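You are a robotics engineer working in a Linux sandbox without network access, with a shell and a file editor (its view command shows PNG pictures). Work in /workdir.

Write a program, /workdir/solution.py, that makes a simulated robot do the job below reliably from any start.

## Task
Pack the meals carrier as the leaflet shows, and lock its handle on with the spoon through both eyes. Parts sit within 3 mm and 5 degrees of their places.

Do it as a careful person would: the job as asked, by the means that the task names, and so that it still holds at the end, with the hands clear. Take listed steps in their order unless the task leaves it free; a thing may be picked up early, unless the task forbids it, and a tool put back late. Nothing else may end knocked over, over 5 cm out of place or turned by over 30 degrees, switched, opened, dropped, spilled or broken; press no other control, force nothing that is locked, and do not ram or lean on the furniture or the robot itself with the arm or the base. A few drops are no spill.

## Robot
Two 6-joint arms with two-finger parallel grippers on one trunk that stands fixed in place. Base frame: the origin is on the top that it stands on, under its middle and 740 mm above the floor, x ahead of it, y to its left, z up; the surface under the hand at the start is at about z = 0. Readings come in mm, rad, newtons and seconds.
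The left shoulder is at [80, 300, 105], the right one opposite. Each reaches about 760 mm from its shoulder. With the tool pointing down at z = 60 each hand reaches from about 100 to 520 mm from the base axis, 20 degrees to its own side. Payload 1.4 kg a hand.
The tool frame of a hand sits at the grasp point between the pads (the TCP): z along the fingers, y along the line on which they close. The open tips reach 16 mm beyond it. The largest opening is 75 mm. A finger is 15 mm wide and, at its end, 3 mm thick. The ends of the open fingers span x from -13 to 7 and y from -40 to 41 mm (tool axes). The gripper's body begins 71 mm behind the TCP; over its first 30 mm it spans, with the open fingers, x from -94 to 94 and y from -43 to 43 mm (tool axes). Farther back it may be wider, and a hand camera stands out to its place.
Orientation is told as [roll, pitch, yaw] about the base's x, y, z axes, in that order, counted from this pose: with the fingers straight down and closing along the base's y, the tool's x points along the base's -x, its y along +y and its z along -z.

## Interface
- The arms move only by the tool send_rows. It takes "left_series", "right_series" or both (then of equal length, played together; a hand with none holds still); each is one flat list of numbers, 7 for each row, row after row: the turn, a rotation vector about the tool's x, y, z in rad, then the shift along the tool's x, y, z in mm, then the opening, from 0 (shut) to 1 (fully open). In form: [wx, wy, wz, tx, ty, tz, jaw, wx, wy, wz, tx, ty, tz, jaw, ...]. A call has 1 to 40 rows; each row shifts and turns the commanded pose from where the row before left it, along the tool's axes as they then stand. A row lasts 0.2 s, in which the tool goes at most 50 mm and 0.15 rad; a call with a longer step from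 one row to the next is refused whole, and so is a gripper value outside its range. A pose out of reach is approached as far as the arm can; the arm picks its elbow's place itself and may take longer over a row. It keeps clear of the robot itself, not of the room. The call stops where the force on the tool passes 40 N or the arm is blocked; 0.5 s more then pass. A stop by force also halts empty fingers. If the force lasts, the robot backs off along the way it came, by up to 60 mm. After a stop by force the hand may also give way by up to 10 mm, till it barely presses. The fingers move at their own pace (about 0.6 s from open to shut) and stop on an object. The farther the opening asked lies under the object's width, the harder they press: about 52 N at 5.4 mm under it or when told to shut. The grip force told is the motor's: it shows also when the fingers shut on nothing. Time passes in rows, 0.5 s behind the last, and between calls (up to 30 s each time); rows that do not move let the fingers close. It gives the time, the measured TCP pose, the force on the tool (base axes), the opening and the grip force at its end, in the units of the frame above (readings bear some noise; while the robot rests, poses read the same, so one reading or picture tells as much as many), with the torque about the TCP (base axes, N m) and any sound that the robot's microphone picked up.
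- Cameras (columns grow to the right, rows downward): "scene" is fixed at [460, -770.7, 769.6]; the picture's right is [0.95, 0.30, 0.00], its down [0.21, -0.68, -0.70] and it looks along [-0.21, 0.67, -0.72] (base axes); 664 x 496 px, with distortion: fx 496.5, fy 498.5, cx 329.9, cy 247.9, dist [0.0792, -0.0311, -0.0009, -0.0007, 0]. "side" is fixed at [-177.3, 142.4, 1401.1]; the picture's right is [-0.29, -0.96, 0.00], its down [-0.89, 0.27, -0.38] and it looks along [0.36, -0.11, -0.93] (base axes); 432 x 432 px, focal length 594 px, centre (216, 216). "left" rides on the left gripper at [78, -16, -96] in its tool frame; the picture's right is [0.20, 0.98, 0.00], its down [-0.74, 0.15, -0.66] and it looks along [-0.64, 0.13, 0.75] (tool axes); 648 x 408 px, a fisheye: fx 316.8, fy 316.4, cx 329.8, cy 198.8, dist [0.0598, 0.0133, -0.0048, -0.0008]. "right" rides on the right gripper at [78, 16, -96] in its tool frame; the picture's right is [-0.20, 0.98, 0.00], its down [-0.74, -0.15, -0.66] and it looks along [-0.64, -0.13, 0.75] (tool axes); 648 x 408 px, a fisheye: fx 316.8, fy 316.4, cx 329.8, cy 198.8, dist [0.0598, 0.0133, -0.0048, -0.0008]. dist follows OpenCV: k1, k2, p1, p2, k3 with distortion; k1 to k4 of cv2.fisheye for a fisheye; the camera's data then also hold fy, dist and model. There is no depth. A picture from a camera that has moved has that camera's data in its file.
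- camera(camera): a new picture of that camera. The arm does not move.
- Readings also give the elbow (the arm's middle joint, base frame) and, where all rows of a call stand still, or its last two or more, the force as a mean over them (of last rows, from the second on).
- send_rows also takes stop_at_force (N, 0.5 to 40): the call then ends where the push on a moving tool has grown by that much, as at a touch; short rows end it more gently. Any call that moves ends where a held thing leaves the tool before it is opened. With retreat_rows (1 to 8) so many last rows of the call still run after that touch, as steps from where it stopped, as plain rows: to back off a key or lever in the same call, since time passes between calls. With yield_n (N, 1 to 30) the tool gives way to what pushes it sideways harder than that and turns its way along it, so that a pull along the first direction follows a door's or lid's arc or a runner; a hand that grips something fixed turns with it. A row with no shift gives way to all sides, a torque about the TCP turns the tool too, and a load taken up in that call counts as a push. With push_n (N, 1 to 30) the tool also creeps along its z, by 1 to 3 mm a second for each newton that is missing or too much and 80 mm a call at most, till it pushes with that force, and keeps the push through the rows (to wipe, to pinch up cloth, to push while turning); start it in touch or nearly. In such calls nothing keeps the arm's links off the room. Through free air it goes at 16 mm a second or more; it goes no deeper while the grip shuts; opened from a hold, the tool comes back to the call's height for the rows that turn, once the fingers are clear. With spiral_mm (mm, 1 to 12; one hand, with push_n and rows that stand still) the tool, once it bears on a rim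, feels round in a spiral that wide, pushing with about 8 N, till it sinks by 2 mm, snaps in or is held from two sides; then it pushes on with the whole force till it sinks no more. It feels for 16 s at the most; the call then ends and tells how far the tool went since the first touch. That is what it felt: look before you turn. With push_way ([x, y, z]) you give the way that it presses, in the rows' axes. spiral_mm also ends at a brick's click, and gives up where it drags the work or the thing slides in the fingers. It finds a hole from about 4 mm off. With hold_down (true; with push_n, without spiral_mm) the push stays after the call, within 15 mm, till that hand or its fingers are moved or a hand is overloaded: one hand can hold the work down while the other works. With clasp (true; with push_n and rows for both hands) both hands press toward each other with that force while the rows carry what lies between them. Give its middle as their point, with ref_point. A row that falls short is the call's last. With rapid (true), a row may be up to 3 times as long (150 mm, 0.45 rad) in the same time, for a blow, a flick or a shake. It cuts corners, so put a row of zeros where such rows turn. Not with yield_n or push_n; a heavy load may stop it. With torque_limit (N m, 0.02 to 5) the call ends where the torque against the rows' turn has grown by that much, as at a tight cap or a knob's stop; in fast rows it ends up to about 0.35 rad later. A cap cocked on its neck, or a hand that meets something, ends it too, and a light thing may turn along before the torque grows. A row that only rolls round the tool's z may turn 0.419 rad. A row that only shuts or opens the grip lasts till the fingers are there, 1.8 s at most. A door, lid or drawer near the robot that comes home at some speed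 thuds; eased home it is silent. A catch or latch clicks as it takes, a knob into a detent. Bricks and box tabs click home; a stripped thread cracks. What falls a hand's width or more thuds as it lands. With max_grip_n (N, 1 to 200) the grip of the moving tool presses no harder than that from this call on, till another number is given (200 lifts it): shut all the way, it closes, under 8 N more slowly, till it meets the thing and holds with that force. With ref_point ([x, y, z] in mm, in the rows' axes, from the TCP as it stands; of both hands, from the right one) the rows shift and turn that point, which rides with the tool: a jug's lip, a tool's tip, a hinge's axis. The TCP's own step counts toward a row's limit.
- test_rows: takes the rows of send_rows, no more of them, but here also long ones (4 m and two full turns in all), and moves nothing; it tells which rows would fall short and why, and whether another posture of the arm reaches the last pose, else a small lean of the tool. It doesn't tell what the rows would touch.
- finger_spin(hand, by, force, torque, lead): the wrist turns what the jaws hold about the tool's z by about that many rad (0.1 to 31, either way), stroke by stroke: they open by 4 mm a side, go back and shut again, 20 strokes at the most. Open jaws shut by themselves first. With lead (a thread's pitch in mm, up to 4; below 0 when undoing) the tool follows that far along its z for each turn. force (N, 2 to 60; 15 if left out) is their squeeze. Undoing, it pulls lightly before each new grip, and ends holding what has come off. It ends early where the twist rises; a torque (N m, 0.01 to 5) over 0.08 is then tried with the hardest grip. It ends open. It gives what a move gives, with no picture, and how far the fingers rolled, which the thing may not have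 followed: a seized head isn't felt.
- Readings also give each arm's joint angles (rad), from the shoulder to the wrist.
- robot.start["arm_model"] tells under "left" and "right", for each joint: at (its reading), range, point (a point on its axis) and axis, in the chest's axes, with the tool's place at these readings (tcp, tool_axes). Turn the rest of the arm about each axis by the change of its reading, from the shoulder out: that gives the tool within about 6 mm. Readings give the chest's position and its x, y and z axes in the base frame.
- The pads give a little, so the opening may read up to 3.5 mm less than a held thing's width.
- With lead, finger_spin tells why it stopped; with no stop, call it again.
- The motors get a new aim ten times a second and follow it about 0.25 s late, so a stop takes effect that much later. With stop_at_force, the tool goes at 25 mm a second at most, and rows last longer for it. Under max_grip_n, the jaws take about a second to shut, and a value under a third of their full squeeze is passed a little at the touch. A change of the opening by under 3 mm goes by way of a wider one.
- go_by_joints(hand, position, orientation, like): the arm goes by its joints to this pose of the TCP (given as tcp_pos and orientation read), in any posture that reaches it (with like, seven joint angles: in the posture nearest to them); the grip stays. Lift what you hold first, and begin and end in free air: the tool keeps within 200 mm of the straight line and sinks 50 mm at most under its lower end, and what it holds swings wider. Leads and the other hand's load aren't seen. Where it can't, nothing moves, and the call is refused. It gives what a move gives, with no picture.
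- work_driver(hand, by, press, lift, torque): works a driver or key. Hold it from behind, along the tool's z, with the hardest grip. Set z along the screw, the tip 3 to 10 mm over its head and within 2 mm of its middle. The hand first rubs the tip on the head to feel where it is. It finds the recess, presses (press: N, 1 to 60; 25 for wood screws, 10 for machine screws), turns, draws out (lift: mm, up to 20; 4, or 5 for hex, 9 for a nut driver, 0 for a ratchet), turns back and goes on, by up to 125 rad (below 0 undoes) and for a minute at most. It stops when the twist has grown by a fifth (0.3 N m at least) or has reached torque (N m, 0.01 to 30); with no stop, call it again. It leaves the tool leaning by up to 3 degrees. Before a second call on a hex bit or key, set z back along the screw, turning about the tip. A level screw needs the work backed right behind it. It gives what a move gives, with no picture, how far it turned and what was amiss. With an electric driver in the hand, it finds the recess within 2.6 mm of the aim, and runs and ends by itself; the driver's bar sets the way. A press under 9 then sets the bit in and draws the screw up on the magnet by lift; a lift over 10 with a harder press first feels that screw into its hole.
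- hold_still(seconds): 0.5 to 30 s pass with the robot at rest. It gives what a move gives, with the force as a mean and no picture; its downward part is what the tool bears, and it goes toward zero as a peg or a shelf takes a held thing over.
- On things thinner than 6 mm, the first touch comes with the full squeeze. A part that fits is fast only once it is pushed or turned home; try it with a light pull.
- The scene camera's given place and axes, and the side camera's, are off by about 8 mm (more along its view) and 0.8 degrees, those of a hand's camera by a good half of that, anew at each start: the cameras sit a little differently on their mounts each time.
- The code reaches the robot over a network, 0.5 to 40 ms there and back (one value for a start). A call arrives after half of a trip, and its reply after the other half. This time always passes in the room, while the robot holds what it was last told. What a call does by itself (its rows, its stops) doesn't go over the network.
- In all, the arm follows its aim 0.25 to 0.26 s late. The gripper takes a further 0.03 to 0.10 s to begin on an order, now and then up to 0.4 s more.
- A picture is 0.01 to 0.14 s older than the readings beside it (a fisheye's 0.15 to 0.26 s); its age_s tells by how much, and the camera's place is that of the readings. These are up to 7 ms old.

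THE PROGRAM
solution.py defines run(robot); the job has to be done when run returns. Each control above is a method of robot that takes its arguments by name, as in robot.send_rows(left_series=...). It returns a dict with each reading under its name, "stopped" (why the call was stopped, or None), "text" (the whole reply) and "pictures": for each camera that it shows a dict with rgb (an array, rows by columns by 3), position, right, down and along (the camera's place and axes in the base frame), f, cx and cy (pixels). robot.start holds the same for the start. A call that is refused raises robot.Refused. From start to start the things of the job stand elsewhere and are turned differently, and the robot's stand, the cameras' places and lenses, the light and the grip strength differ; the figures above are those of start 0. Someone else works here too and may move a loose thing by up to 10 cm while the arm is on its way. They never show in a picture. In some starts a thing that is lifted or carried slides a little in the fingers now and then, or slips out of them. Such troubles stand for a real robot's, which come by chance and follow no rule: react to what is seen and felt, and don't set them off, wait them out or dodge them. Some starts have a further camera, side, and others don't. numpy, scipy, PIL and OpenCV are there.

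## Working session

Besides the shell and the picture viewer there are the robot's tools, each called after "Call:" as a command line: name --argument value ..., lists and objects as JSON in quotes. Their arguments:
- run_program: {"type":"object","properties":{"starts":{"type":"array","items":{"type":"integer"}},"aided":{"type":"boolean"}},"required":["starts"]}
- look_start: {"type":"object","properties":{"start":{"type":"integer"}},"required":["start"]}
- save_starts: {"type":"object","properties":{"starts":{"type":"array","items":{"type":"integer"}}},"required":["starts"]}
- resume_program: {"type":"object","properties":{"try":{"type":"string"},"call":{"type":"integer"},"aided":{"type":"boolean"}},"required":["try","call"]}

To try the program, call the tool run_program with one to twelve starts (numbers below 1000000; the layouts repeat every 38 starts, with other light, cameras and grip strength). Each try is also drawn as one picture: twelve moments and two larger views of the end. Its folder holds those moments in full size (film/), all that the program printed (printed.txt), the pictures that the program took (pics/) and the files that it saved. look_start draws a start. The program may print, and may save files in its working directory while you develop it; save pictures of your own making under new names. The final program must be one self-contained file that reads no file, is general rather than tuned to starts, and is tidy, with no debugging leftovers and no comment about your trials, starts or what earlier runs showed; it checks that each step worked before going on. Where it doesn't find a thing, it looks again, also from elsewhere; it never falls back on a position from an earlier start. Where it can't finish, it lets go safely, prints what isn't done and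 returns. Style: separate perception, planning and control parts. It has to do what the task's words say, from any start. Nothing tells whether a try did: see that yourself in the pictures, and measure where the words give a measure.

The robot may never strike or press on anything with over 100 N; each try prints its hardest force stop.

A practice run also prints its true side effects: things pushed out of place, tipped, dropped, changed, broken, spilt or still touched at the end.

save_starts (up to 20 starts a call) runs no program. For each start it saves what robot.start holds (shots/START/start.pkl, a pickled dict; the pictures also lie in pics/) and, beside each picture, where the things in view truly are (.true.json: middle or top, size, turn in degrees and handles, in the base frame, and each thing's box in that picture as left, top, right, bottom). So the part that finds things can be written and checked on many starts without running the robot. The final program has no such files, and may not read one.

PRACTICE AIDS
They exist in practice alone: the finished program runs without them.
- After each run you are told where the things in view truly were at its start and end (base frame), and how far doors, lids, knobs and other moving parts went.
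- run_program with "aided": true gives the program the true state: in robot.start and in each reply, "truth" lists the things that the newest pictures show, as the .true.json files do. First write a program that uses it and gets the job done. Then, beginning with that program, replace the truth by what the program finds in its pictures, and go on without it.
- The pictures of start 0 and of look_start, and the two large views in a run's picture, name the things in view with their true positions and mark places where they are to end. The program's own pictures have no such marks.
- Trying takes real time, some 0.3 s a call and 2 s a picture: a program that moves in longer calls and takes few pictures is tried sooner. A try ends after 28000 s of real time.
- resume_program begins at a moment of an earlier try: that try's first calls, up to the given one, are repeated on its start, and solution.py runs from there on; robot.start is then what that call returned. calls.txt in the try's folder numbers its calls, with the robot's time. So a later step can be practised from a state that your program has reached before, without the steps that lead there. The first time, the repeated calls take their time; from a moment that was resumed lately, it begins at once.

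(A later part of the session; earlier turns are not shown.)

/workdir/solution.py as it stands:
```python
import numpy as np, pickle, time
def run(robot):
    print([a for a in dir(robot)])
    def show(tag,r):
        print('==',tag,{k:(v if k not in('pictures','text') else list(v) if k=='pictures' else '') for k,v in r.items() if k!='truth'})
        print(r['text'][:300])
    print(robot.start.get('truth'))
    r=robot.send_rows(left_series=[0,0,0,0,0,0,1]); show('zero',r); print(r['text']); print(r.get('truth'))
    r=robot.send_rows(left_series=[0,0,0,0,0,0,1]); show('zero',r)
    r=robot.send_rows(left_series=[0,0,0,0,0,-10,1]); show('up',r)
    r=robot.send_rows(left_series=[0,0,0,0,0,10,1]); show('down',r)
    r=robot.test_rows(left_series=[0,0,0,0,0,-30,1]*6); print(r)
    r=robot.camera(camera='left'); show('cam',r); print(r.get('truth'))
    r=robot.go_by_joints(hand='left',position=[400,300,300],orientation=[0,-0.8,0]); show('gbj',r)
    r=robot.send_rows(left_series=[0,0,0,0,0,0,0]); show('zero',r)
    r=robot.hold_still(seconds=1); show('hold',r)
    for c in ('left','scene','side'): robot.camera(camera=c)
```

View /workdir/runs/003_start2/film.png

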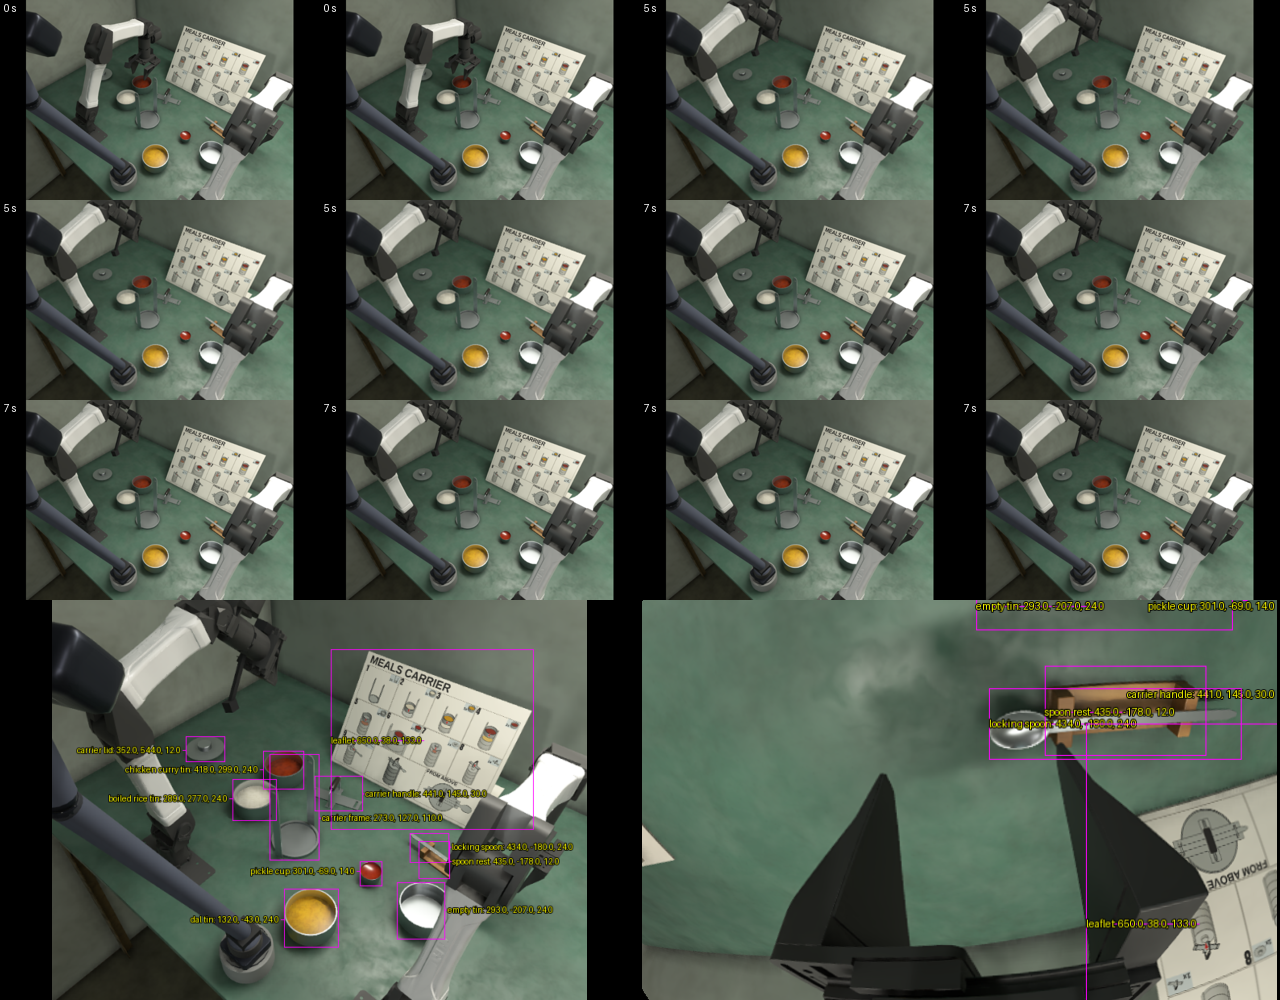

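```bash
cd /workdir/dev; cat > kin.py <<'E'
import numpy as np
from scipy.spatial.transform import Rotation
SIGN={'left':1,'right':-1}
DOWN=np.diag([-1.,1.,-1.])
def rot(v): return Rotation.from_rotvec(v).as_matrix()
def rotvec(R): return Rotation.from_matrix(R).as_rotvec()
def pose(R=np.eye(3),p=(0,0,0)):
    T=np.eye(4);T[:3,:3]=R;T[:3,3]=p;return T
def inv(T): return pose(T[:3,:3].T,-T[:3,:3].T@T[:3,3])
def app(T,X): return np.asarray(X)@T[:3,:3].T+T[:3,3]
def Rx(a): c,s=np.cos(a),np.sin(a);return np.array([[1,0,0],[0,c,-s],[0,s,c]])
def Ry(a): c,s=np.cos(a),np.sin(a);return np.array([[c,0,s],[0,1,0],[-s,0,c]])
def Rz(a): c,s=np.cos(a),np.sin(a);return np.array([[c,-s,0],[s,c,0],[0,0,1]])
LO=np.array([-2.583,-1.536,0.035,-1.536,0.035,-2.059]);HI=np.array([3.019,2.059,3.054,1.536,3.107,2.059])
def links(h,q):
    s=SIGN[h]
    T0=pose(Rz(-s*q[0]),(60,300*s,105))
    T1=T0@pose(Ry(q[1]),(20,0,0))
    T2=T1@pose(Ry(q[2]),(0,0,264))
    T3=T2@pose(Ry(q[3]),(-60,0,245))
    T4=T3@pose(Rx(-s*(q[4]-np.pi/2)),(0,0,74))
    T5=T4@pose(Rz(-s*q[5]))
    return [T0,T1,T2,T3,T4,T5,T5@pose(p=(44,0,166.3))]
def fk(h,q): return links(h,q)[-1]
def ik(h,T,margin=0.03):
    s=SIGN[h]
    W=app(T,(-44,0,-166.3))-(60,300*s,105)
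    a=np.arctan2(W[1],W[0]);R=Rz(-a)@T[:3,:3];z=R[:,2]
    b=-np.arcsin(np.clip(z[1],-1,1));p=np.arctan2(z[0],z[2])%(2*np.pi)
    M=Rx(-b)@Ry(-p)@R;c=np.arctan2(M[1,0],M[0,0])
    r=np.hypot(W[0],W[1])-20-74*np.sin(p);zz=W[2]-74*np.cos(p)
    L=np.hypot(60,245);k=(r*r+zz*zz-264**2-L*L)/(2*264*L)
    if abs(k)>0.985: return None
    e=np.arccos(k);q1=np.arctan2(r,zz)-np.arctan2(L*np.sin(e),264+L*k);q2=e+np.arctan2(60,245)
    q=np.array([-s*a,q1,q2,p-q1-q2,np.pi/2-s*b,-s*c])
    return q if (q>LO+margin).all() and (q<HI-margin).all() else None
def read_pose(r,h): return pose(Rotation.from_euler('xyz',r[h+'_orientation']).as_matrix()@DOWN,r[h+'_tcp_pos'])
def read_q(r,h): return np.delete(np.array(r[h+'_joint angles']),2)
def cam_pose(p):
    R=np.array([p['right'],p['down'],p['along']]).T;U,_,V=np.linalg.svd(R);return pose(U@V,p['position'])
E
python3 -c "
from kin import *
import pickle
np.set_printoptions(precision=4,suppress=True,linewidth=150)
M={'left':[],'right':[]}
for i in range(38):
    s=pickle.load(open(f'../shots/{i}/start.pkl','rb'))
    for h in SIGN:
        T=read_pose(s,h);q=read_q(s,h);D=inv(fk(h,q))@T
        m=s['arm_model'][h];qa=np.delete(m['at'],2);F=fk(h,qa)
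        C=inv(T)@cam_pose(s['pictures'][h]);M[h].append(np.r_[C[:3,3],rotvec(C[:3,:3])])
        if i in (0,16,31,33): print(i,h,D[:3,3],rotvec(D[:3,:3]),ik(h,T,-1)-q,F[:3,3]-m['tcp']-(0,0,105))
for h in M: print(h,np.mean(M[h],0),np.std(M[h],0)); print(rot(np.mean(M[h],0)[3:]).T)
print(set((p['f'],p['fy'],p['cx'],p['cy'],tuple(p['dist'])) for i in range(38) for p in [pickle.load(open(f'../shots/{i}/start.pkl','rb'))['pictures']['left']]))
"

```

```text
0 left [-0.1942  0.3462  0.264 ] [ 0.0005 -0.0004  0.    ] [-0.0011  0.0003  0.0005 -0.0013 -0.0004 -0.0011] [ 0.0375  0.0378 -0.023 ]
0 right [-0.2244  0.2907 -0.1271] [-0.0005 -0.0004 -0.002 ] [ 0.0008  0.0006 -0.0015  0.0004 -0.0005 -0.0012] [ 0.0316  0.0028 -0.0601]
16 left [-0.0802 -0.0121 -0.0336] [0.0002 0.0008 0.0019] [ 0.0003  0.0011 -0.0015  0.0013  0.0001 -0.0015] [ 0.0161  0.0629 -0.0495]
16 right [ 0.207  -0.0703  0.2775] [-0.0004  0.0006 -0.    ] [-0.0004 -0.0005  0.0019 -0.0008 -0.0004 -0.0004] [ 0.0696 -0.0351 -0.0297]
31 left [-0.2518  0.2712 -0.0966] [-0.     -0.0013  0.    ] [-0.0001  0.0009 -0.0015  0.0003 -0.0013 -0.0001] [-0.0132 -0.0162 -0.0019]
31 right [-0.0388 -0.0655  0.2243] [-0.0004 -0.0004 -0.    ] [-0.0003 -0.0003  0.0013 -0.0014 -0.0004 -0.0003] [ 0.0477 -0.0097  0.0089]
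33 left [ 0.2141  0.1452 -0.1315] [-0.0016  0.0006  0.001 ] [ 0.0006 -0.0003 -0.0001  0.001   0.0016 -0.0004] [ 0.0009 -0.0552 -0.031 ]
33 right [ 0.1215 -0.1301  0.2287] [-0.0005 -0.0005 -0.    ] [-0.0005 -0.0011  0.0025 -0.0018 -0.0005 -0.0005] [-0.0431 -0.0637 -0.0034]
left [ 78.2314 -16.2693 -96.7665  -0.5993  -0.4879   1.3039] [0.2552 0.1869 0.2079 0.0012 0.0011 0.001 ]
[[ 0.2028  0.9792 -0.    ]
 [-0.7387  0.1529 -0.6565]
 [-0.6428  0.1331  0.7544]]
right [ 78.229   16.219  -96.6977  -0.5149  -0.6323   1.6902] [0.2927 0.2048 0.311  0.0014 0.001  0.001 ]
[[-0.2031  0.9792 -0.0003]
 [-0.7386 -0.1534 -0.6565]
 [-0.6428 -0.1331  0.7544]]
{(316.8, 316.4, 329.8, 198.8, (np.float64(0.0598), np.float64(0.0133), np.float64(-0.0048), np.float64(-0.0008)))}
```

```bash
cd /workdir/dev; cat > expl.py <<'E'
import pickle,time
CAM={h:pose(np.array([[0.203*s,0.9792,0],[-0.7386,0.1531*s,-0.6565],[-0.6428,0.1331*s,0.7544]]).T,(78.2,-16.2*s,-96.7)) for h,s in SIGN.items()}
def spheres(h,q):
    L=links(h,q);s=SIGN[h]
    H=[(0,y,z,r) for y in(-35,0,35) for z,r in((5,12),)]+[(-20,y,-35,25) for y in(-30,30)]+[(x,y,-85,25) for x in(-70,-20) for y in(-30,30)]+[(-44,0,z,38) for z in(-120,-160,-200,-240)]+[(-90,0,-166,35),(78,-16*s,-100,22),(45,-10*s,-115,14),(15,-5*s,-125,14)]
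    H=np.array(H,float)
    A=[app(L[1],(0,0,z)) for z in (60,130,200,264)]+[app(L[2],(-60,0,z)) for z in (40,110,180,245)]
    return np.vstack([app(L[-1],H[:,:3]),A]),np.r_[H[:,3],[42]*8]
def clearance(h,q,W,qo):
    P,r=spheres(h,q);d=[P[:,2]-r]
    for t in W:
        c=np.array(t['centre']);l=(P-c)@Rz(np.radians(t['yaw']));e=np.abs(l)-np.array(t['size'])/2
        sd=np.linalg.norm(np.maximum(e,0),axis=1)+np.minimum(e.max(1),0)
        if t['name']=='leaflet': sd=np.maximum(sd,(-l[:,1]*265+l[:,2]*193)/328)
        d.append(sd-r)
    d.append(np.hypot(P[:,0],P[:,1])-50-r)
    Po,ro=spheres('left' if h=='right' else 'right',qo)
    d.append((np.linalg.norm(P[:,None]-Po,axis=2)-ro).min(1)-r-15)
    return np.min(d)
HOME=np.array([0,-0.3,1.3,1.3,np.pi/2,0])
class Arm:
    def __init__(s,robot,h):
        s.robot=robot;s.h=h;s.r=robot.start;s.cmd=read_pose(s.r,h);s.q=read_q(s.r,h);s.jaw=1
    def rows(s,Ts):
        out=[]
        for T in Ts:
            D=inv(s.cmd)@T;out.append([*rotvec(D[:3,:3]),*D[:3,3],s.jaw]);s.cmd=T
        return out
    def send(s,Ts,**k):
        rows=s.rows(Ts)
        for i in range(0,len(rows),40):
            s.r=s.robot.send_rows(**{s.h+'_series':[float(x) for r in rows[i:i+40] for x in r]},**k)
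            if s.r['stopped']: print('STOP',s.r['stopped']);break
        return s.r
    def goq(s,qs):
        Ts=[]
        for q in qs:
            F=[fk(s.h,s.q+(q-s.q)*t) for t in np.linspace(0,1,21)]
            n=int(max(max(np.linalg.norm(a[:3,3]-b[:3,3])/45,np.linalg.norm(rotvec(a[:3,:3].T@b[:3,:3]))/.14) for a,b in zip(F,F[1:]))*20)+1
            Ts+=[fk(s.h,s.q+(q-s.q)*t) for t in np.linspace(0,1,n+1)[1:]];s.q=q
        return s.send(Ts+[Ts[-1]]*4)
def free(h,a,b,W,qo,m=15): return all(clearance(h,a+(b-a)*t,W,qo)>m for t in np.linspace(0,1,int(np.abs(a-b).max()/.06)+2)[1:])
def path(h,a,b,W,qo,rng):
    if free(h,a,b,W,qo): return [b]
    for k in range(60):
        v=np.clip((a+b)/4+HOME/2+rng.normal(size=6)*.3,LO+.1,HI-.1)
        if clearance(h,v,W,qo)>20 and free(h,a,v,W,qo) and free(h,v,b,W,qo): return [v,b]
def view(h,X,d,el,W,qo,rng,az=(-np.pi,np.pi)):
    for k in range(3000):
        a=rng.uniform(*az);e=np.radians(rng.uniform(*el));z=-np.array([np.cos(a)*np.cos(e),np.sin(a)*np.cos(e),np.sin(e)])
        x=np.cross(z,rng.normal(size=3));x/=np.linalg.norm(x)
        C=pose(np.array([x,np.cross(z,x),z]).T@Rx(-0.25),X-z*rng.uniform(*d))
        q=ik(h,C@inv(CAM[h]),.08)
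        if q is not None and abs(q[4]-1.57)<1.2 and np.hypot(*(links(h,q)[4][:2,3]-(60,300*SIGN[h])))>120 and abs(q[0])<1.7 and clearance(h,q,W,qo)>22: return q
E
cat kin.py expl.py > ../solution.py; cat >> ../solution.py <<'E'
def run(robot):
    W=robot.start['truth'];T={t['name']:t for t in W};rng=np.random.default_rng(0)
    A={h:Arm(robot,h) for h in SIGN};log=[]
    for h in A:
        A[h].goq([HOME]);F=fk(h,HOME)
        A[h].r=robot.go_by_joints(hand=h,position=list(F[:3,3]),orientation=list(Rotation.from_matrix(F[:3,:3]@DOWN).as_euler('xyz')))
    def shot(c,tag,r):
        p=robot.camera(camera=c)['pictures'][c]
        log.append(dict(cam=c,tag=tag,pic=p,r={k:v for k,v in r.items() if k not in('text','truth')},qc={h:A[h].q for h in A}))
    def look(h,tag,X,d,el,**k):
        o='left' if h=='right' else 'right'
        for tr in range(3):
            q=view(h,np.array(X,float),d,el,W,A[o].q,rng,**k)
            if q is None: print('noview',h,tag);return
            P=path(h,A[h].q,q,W,A[o].q,rng)
            if P:
                r=A[h].goq(P);print(len(log),h,tag,np.round(read_q(r,h)-q,3),np.round(read_pose(r,h)[:3,3]-A[h].cmd[:3,3],1),r[h+'_force']);shot(h,tag,r);return
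    for c in('scene','side'): shot(c,'home',A['right'].r)
    F=T['carrier frame'];c=np.array(F['centre']);u=Rz(np.radians(F['yaw']))[:,0]
    for h,names in(('left',['boiled rice tin','chicken curry tin','carrier lid','carrier handle','carrier handle']),('right',['dal tin','empty tin','pickle cup','locking spoon','locking spoon'])):
        o='left' if h=='right' else 'right'
        for n in names:
            for el in((65,90),(35,55),(12,28)): look(h,n,T[n]['centre'],(150,210) if el[0]>30 else (170,260),el)
        for el in((65,90),(40,60),(15,30)): look(h,'base',c*(1,1,0),(200,380),el)
        for el in((-10,15),(10,30),(30,60),(60,90)): look(h,'top',c*(1,1,0)+(0,0,200),(170,230),el)
        az=np.arctan2(u[1],u[0])+(0 if u[1]*SIGN[h]>0 else np.pi)
        look(h,'eye',c*(1,1,0)+(0,0,205)+u*58*np.sign(u[1]*SIGN[h]),(100,150),(-10,15),az=(az-.4,az+.4))
        L=np.array(T['leaflet']['centre'])
        for dy,dz in(((130,-80),(0,-80),(60,0)) if h=='left' else ((-130,-80),(-130,0),(-40,0))):
            look(h,'leaflet',L+(dz*.7,dy,dz),(140,180),(20,50),az=(2.7,3.6))
        A[h].goq(path(h,A[h].q,HOME,W,A[o].q,rng))
    G=pose(Rz(-0.7)@Ry(-1.2)@DOWN,(400,20,370));A['left'].goq([ik('left',G)])
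    for j in(1,0,.25):
        A['left'].jaw=j;r=A['left'].send([G]*5);shot('left','jaw',r)
        for k in range(3): look('right','hand',app(G,(-10,0,-50)),(180,260),(-20,60))
    pickle.dump((W,log),open('log.pkl','wb'))
E
```

```text
(no output)
```

Call:
run_program --starts '[5]' --aided true

```text
start 5: the program ran to its end; ended at 291 s after 131 calls; force stops 0; side effects: none; picture: runs/004_start5/film.png
truly, at the start (base frame, mm): carrier frame middle [282.0, -6.0, 110.0], turned 107.0 degrees; boiled rice tin middle [294.0, 200.0, 24.0], turned 59.0 degrees; dal tin middle [133.0, -82.0, 24.0], turned 180.0 degrees; chicken curry tin middle [341.0, 361.0, 24.0], turned 152.0 degrees; empty tin middle [207.0, -445.0, 24.0], turned 157.0 degrees; pickle cup middle [328.0, -189.0, 14.0], turned 90.0 degrees; carrier lid middle [544.0, 354.0, 12.0], turned 41.0 degrees; carrier handle middle [431.0, 129.0, 30.0], turned -94.0 degrees; locking spoon middle [381.0, -324.0, 24.0], turned -122.0 degrees; spoon rest middle [382.0, -323.0, 12.0], turned -122.0 degrees; leaflet middle [635.0, -11.0, 133.0], turned -96.0 degrees
truly, at the end (base frame, mm): carrier frame middle [290.0, -2.0, 110.0], turned 115.0 degrees; boiled rice tin middle [294.0, 200.0, 24.0], turned 59.0 degrees; dal tin middle [133.0, -82.0, 24.0], turned 180.0 degrees; chicken curry tin middle [395.0, 343.0, 24.0], turned 153.0 degrees; empty tin middle [207.0, -445.0, 24.0], turned 157.0 degrees; pickle cup middle [328.0, -189.0, 14.0], turned 90.0 degrees; carrier lid middle [544.0, 354.0, 12.0], turned 41.0 degrees; carrier handle middle [431.0, 129.0, 30.0], turned -94.0 degrees; locking spoon middle [381.0, -324.0, 24.0], turned -122.0 degrees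; spoon rest middle [382.0, -323.0, 12.0], turned -122.0 degrees
 0.005  0.001 -0.002  0.001  0.006] [-0.4  0.2 -1.5] [0.5, -0.5, -0.7]
35 right locking spoon [ 0.002  0.003  0.003 -0.001 -0.006 -0.002] [-0.2  1.9 -0.9] [0.0, -0.3, 0.0]
36 right locking spoon [-0.     0.003  0.     0.003 -0.001  0.002] [-0.6  0.5 -1. ] [0.2, -0.4, -0.8]
37 right locking spoon [ 0.    -0.    -0.     0.002  0.     0.007] [-0.4  0.6 -0.2] [0.4, -1.1, -0.5]
38 right locking spoon [ 0.004 -0.007  0.012 -0.005  0.003 -0.007] [-1.5  1.6 -0.9] [-0.5, -0.4, -0.4]
39 right locking spoon [-0.002  0.006 -0.002 -0.003 -0.004  0.008] [ 0.4  0.8 -2.1] [0.4, 1.0, -0.4]
40 right locking spoon [ 0.007  0.003 -0.003  0.005 -0.001  0.004] [-0.2  1.9 -0.4] [0.4, 0.9, 0.5]
41 right base [-0.006 -0.002  0.    -0.013 -0.002  0.001] [1.  0.5 0.7] [1.4, -0.2, 0.0]
42 right base [-0.003  0.001  0.003 -0.008 -0.006 -0.008] [ 0.2  1.  -1.4] [0.3, 0.1, 0.7]
43 right base [ 0.    -0.003  0.004 -0.011  0.007  0.009] [ 1.  -0.6 -0.7] [-1.1, 0.2, 0.4]
44 right top [ 0.     0.     0.001 -0.002 -0.001 -0.008] [-0.1 -0.2 -0.4] [-0.4, -0.4, 0.4]
45 right top [ 0.006 -0.006  0.004 -0.022  0.01   0.02 ] [1.  1.7 0.8] [0.4, 0.4, -0.2]
46 right top [-0.001  0.001 -0.    -0.006 -0.002 -0.001] [0.3 1.3 0.2] [1.1, -0.5, -0.2]
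47 right top [-0.    -0.003  0.004 -0.006  0.003 -0.005] [ 0.9 -0.4 -0.2] [-0.3, -0.1, -0.1]
noview right eye
48 right leaflet [ 0.003 -0.007  0.002 -0.001 -0.006 -0.006] [-1.2  2.2  3. ] [0.7, 0.7, 0.4]
49 right leaflet [-0.002 -0.015  0.031 -0.013 -0.006  0.005] [-1.6 -1.4 -1.6] [0.0, -0.2, -0.4]
50 right leaflet [ 0.    -0.004 -0.01   0.016 -0.004  0.013] [-1.1  0.1  3.5] [-0.1, -0.2, -0.9]
52 right hand [-0.432 -0.212 -0.219  0.608  0.179 -0.159] [ 125.3 -131.6   30.8] [5.0, -5.0, 2.5]
53 right hand [ 0.335 -0.061  0.037 -2.112  1.23  -0.109] [ -82.4 -254.2  153.6] [0.9, -0.8, -0.2]
54 right hand [-0.014 -0.733  0.704 -1.345  1.099  1.054] [-102.5 -283.6  114.4] [0.0, -0.5, 0.3]
56 right hand [ 0.078 -0.662  0.628 -1.341  1.239  0.949] [ -76.3 -310.2  190.4] [0.5, 0.1, 0.6]
57 right hand [ 0.252 -0.644  0.585 -1.342  1.506  0.216] [ -86.7 -297.7  161.7] [0.0, 0.8, -0.1]
58 right hand [-0.317  0.261 -0.489 -1.768  0.676  0.039] [  -0.7 -238.2  204.5] [0.8, -0.5, 0.1]
60 right hand [-0.034 -0.1    0.291 -1.617  1.503  0.466] [ -13.9 -274.3  186.6] [-1.1, 0.3, 0.3]
61 right hand [-0.383  0.463 -0.728 -1.608  0.874 -0.35 ] [  38.9 -293.7  280.7] [0.8, -1.0, -1.0]
62 right hand [-0.178  0.081 -0.035 -1.703  1.058 -0.003] [  20.7 -241.6  227.5] [0.1, 0.3, 0.1]
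```

```bash
cd /workdir; ls runs/ runs/*start5
```

```text
runs/:
003_start2
004_start5

runs/004_start5:
calls.txt
film
film.png
log.pkl
pics
printed.txt
solution.py
```

```bash
cd /workdir/dev; head -36 ../runs/004_start5/printed.txt | cut -c1-110; cat > mont.py <<'E'
import numpy as np,cv2
def mont(ims,name,cols=3,labels=None,scale=1):
    H=max(i.shape[0] for i in ims);W=max(i.shape[1] for i in ims);out=[]
    for k,im in enumerate(ims):
        o=np.zeros((H,W,3),np.uint8);o[:im.shape[0],:im.shape[1]]=im if im.ndim==3 else im[...,None]
        if scale!=1:o=cv2.resize(o,None,fx=scale,fy=scale,interpolation=cv2.INTER_CUBIC if scale>1 else cv2.INTER_AREA)
        if labels is not None: cv2.putText(o,str(labels[k]),(4,16),0,.5,(255,255,0),1,cv2.LINE_AA)
        out.append(o)
    while len(out)%cols: out.append(out[0]*0)
    cv2.imwrite('/workdir/dev/'+name,np.vstack([np.hstack(out[k:k+cols]) for k in range(0,len(out),cols)])[...,::-1])
E
python3 -c "
from mont import *
import pickle
W,L=pickle.load(open('../runs/004_start5/log.pkl','rb'))
for n,ids in (('a',range(2,14)),('b',range(14,26)),('c',range(26,41)),('d',list(range(41,53))+[55,59,60])):
    mont([L[i]['pic']['rgb'] for i in ids],n+'.png',3,[f'{i} '+L[i]['tag'] for i in ids])
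"
```

```text
2 left boiled rice tin [ 0.005 -0.001 -0.002  0.002  0.003 -0.003] [-0.3 -0.6  0.7] [-0.2, 0.4, -0.1]
3 left boiled rice tin [-0.     0.001  0.003 -0.001 -0.004  0.002] [-1.  -0.3 -1.1] [-0.2, -0.3, -0.3]
4 left boiled rice tin [ 0.009 -0.053 -0.104 -0.018  0.097  0.041] [ 6.9 24.  -3.2] [0.7, 0.5, -0.4]
5 left chicken curry tin [ 0.038 -0.007  0.018 -0.026  0.14  -0.021] [ 5.8 10.3  8.7] [-1.0, 0.5, -0.5]
6 left chicken curry tin [ 0.059 -0.008 -0.03  -0.025  0.138 -0.015] [12.1 10.6 12. ] [-0.4, -1.1, -0.7]
7 left chicken curry tin [ 0.033  0.003  0.054 -0.046  0.146 -0.013] [ 4.2 12.6 -0.8] [0.9, 0.6, -0.1]
8 left carrier lid [ 0.041 -0.008 -0.08   0.033  0.126 -0.059] [ 9.2  2.5 16.3] [-0.9, 0.9, -0.5]
9 left carrier lid [ 0.047 -0.021  0.017 -0.04   0.131 -0.058] [ 7.8  1.  14.4] [-1.4, -0.1, -0.1]
10 left carrier lid [ 0.038 -0.008 -0.101  0.09   0.098 -0.094] [13.3  4.2 22.5] [0.7, 0.2, 0.9]
11 left carrier handle [ 0.039 -0.002  0.014 -0.02   0.153 -0.044] [ -2.8   8.  -17.1] [-0.3, -0.4, -1.1]
12 left carrier handle [ 0.053  0.013  0.055 -0.033  0.134 -0.046] [ -5.6   6.4 -22.5] [1.0, -0.2, -0.2]
13 left carrier handle [ 0.025 -0.006 -0.061  0.051  0.143 -0.055] [ 2.1 10.8 -4.5] [0.5, -0.4, 0.2]
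14 left carrier handle [ 0.035 -0.003  0.002 -0.005  0.148 -0.04 ] [ -3.6   6.7 -15.8] [-1.0, 0.4, -0.4]
15 left carrier handle [ 0.055 -0.005  0.057 -0.043  0.144 -0.   ] [ -2.3   3.8 -13.8] [0.2, -0.1, 0.2]
16 left carrier handle [ 0.057  0.009  0.006 -0.005  0.151 -0.043] [  0.    4.5 -11.3] [0.5, -0.2, 0.5]
noview left base
17 left base [ 0.094  0.01   0.082 -0.027  0.127 -0.013] [ -8.2  -1.7 -25.1] [-0.3, 1.1, -1.1]
18 left base [ 0.127  0.136 -0.158  0.15   0.261 -0.646] [ 22.2  31.3 -15.9] [-0.4, -0.2, 0.8]
19 left top [ 0.292 -0.009  0.009  0.221  0.103 -0.582] [-59.5 -25.9 -27.6] [-0.1, 0.0, -0.2]
20 left top [ 0.187  0.093 -0.138  0.372 -0.033 -0.764] [-66.2  -8.9 -47.9] [0.0, 0.5, -0.9]
21 left top [ 0.415  0.015 -0.162  0.194  0.44  -0.343] [-89.8 -49.3 -32.5] [-0.4, 0.0, 0.0]
22 left top [ 0.511 -0.043 -0.007  0.014  0.491 -0.142] [-102.8  -43.8  -44.7] [0.0, 0.6, 0.1]
noview left eye
23 left leaflet [ 0.406  0.036 -0.473  0.245  0.322 -0.329] [ -38.  -153.8   98.1] [0.6, -0.8, 0.3]
24 left leaflet [ 0.352 -0.079  0.25  -0.556  0.232 -0.6  ] [ -91.2 -122.7   32.2] [-0.1, -0.8, 0.2]
25 left leaflet [ 0.405 -0.027 -0.163  0.046  0.158 -0.474] [-101.5 -176.7   59. ] [0.6, -0.3, -0.3]
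26 right dal tin [ 0.002  0.003 -0.001 -0.004  0.007 -0.002] [ 0.7  0.1 -0.3] [1.2, -0.8, -0.1]
27 right dal tin [ 0.002 -0.006  0.006 -0.002 -0.     0.009] [-0.9 -1.1 -0.4] [-0.6, -0.3, -0.8]
28 right dal tin [ 0.006 -0.004  0.004 -0.005  0.006  0.016] [-1.4 -0.2 -1.2] [-0.2, 0.5, 0.3]
29 right empty tin [ 0.003 -0.001  0.002  0.003 -0.005  0.004] [-0.9  1.1 -0.3] [-0.7, 0.7, -0.3]
30 right empty tin [-0.002 -0.006  0.008 -0.005  0.002 -0.012] [-1.1  0.1 -0.7] [0.2, 0.7, -0.1]
31 right empty tin [-0.005  0.001 -0.004 -0.004 -0.005 -0.014] [0.9 0.1 0.4] [1.2, 0.9, -0.3]
32 right pickle cup [-0.004 -0.007  0.011  0.     0.003  0.003] [-2.4 -1.9 -0.2] [-0.3, -0.2, 0.3]
33 right pickle cup [ 0.003 -0.002  0.003 -0.004  0.006  0.005] [-0.2 -0.1 -0.3] [0.3, -1.0, 0.2]
34 right pickle cup [ 0.001  0.005  0.001 -0.002  0.001  0.006] [-0.4  0.2 -1.5] [0.5, -0.5, -0.7]
35 right locking spoon [ 0.002  0.003  0.003 -0.001 -0.006 -0.002] [-0.2  1.9 -0.9] [0.0, -0.3, 0.0]
```

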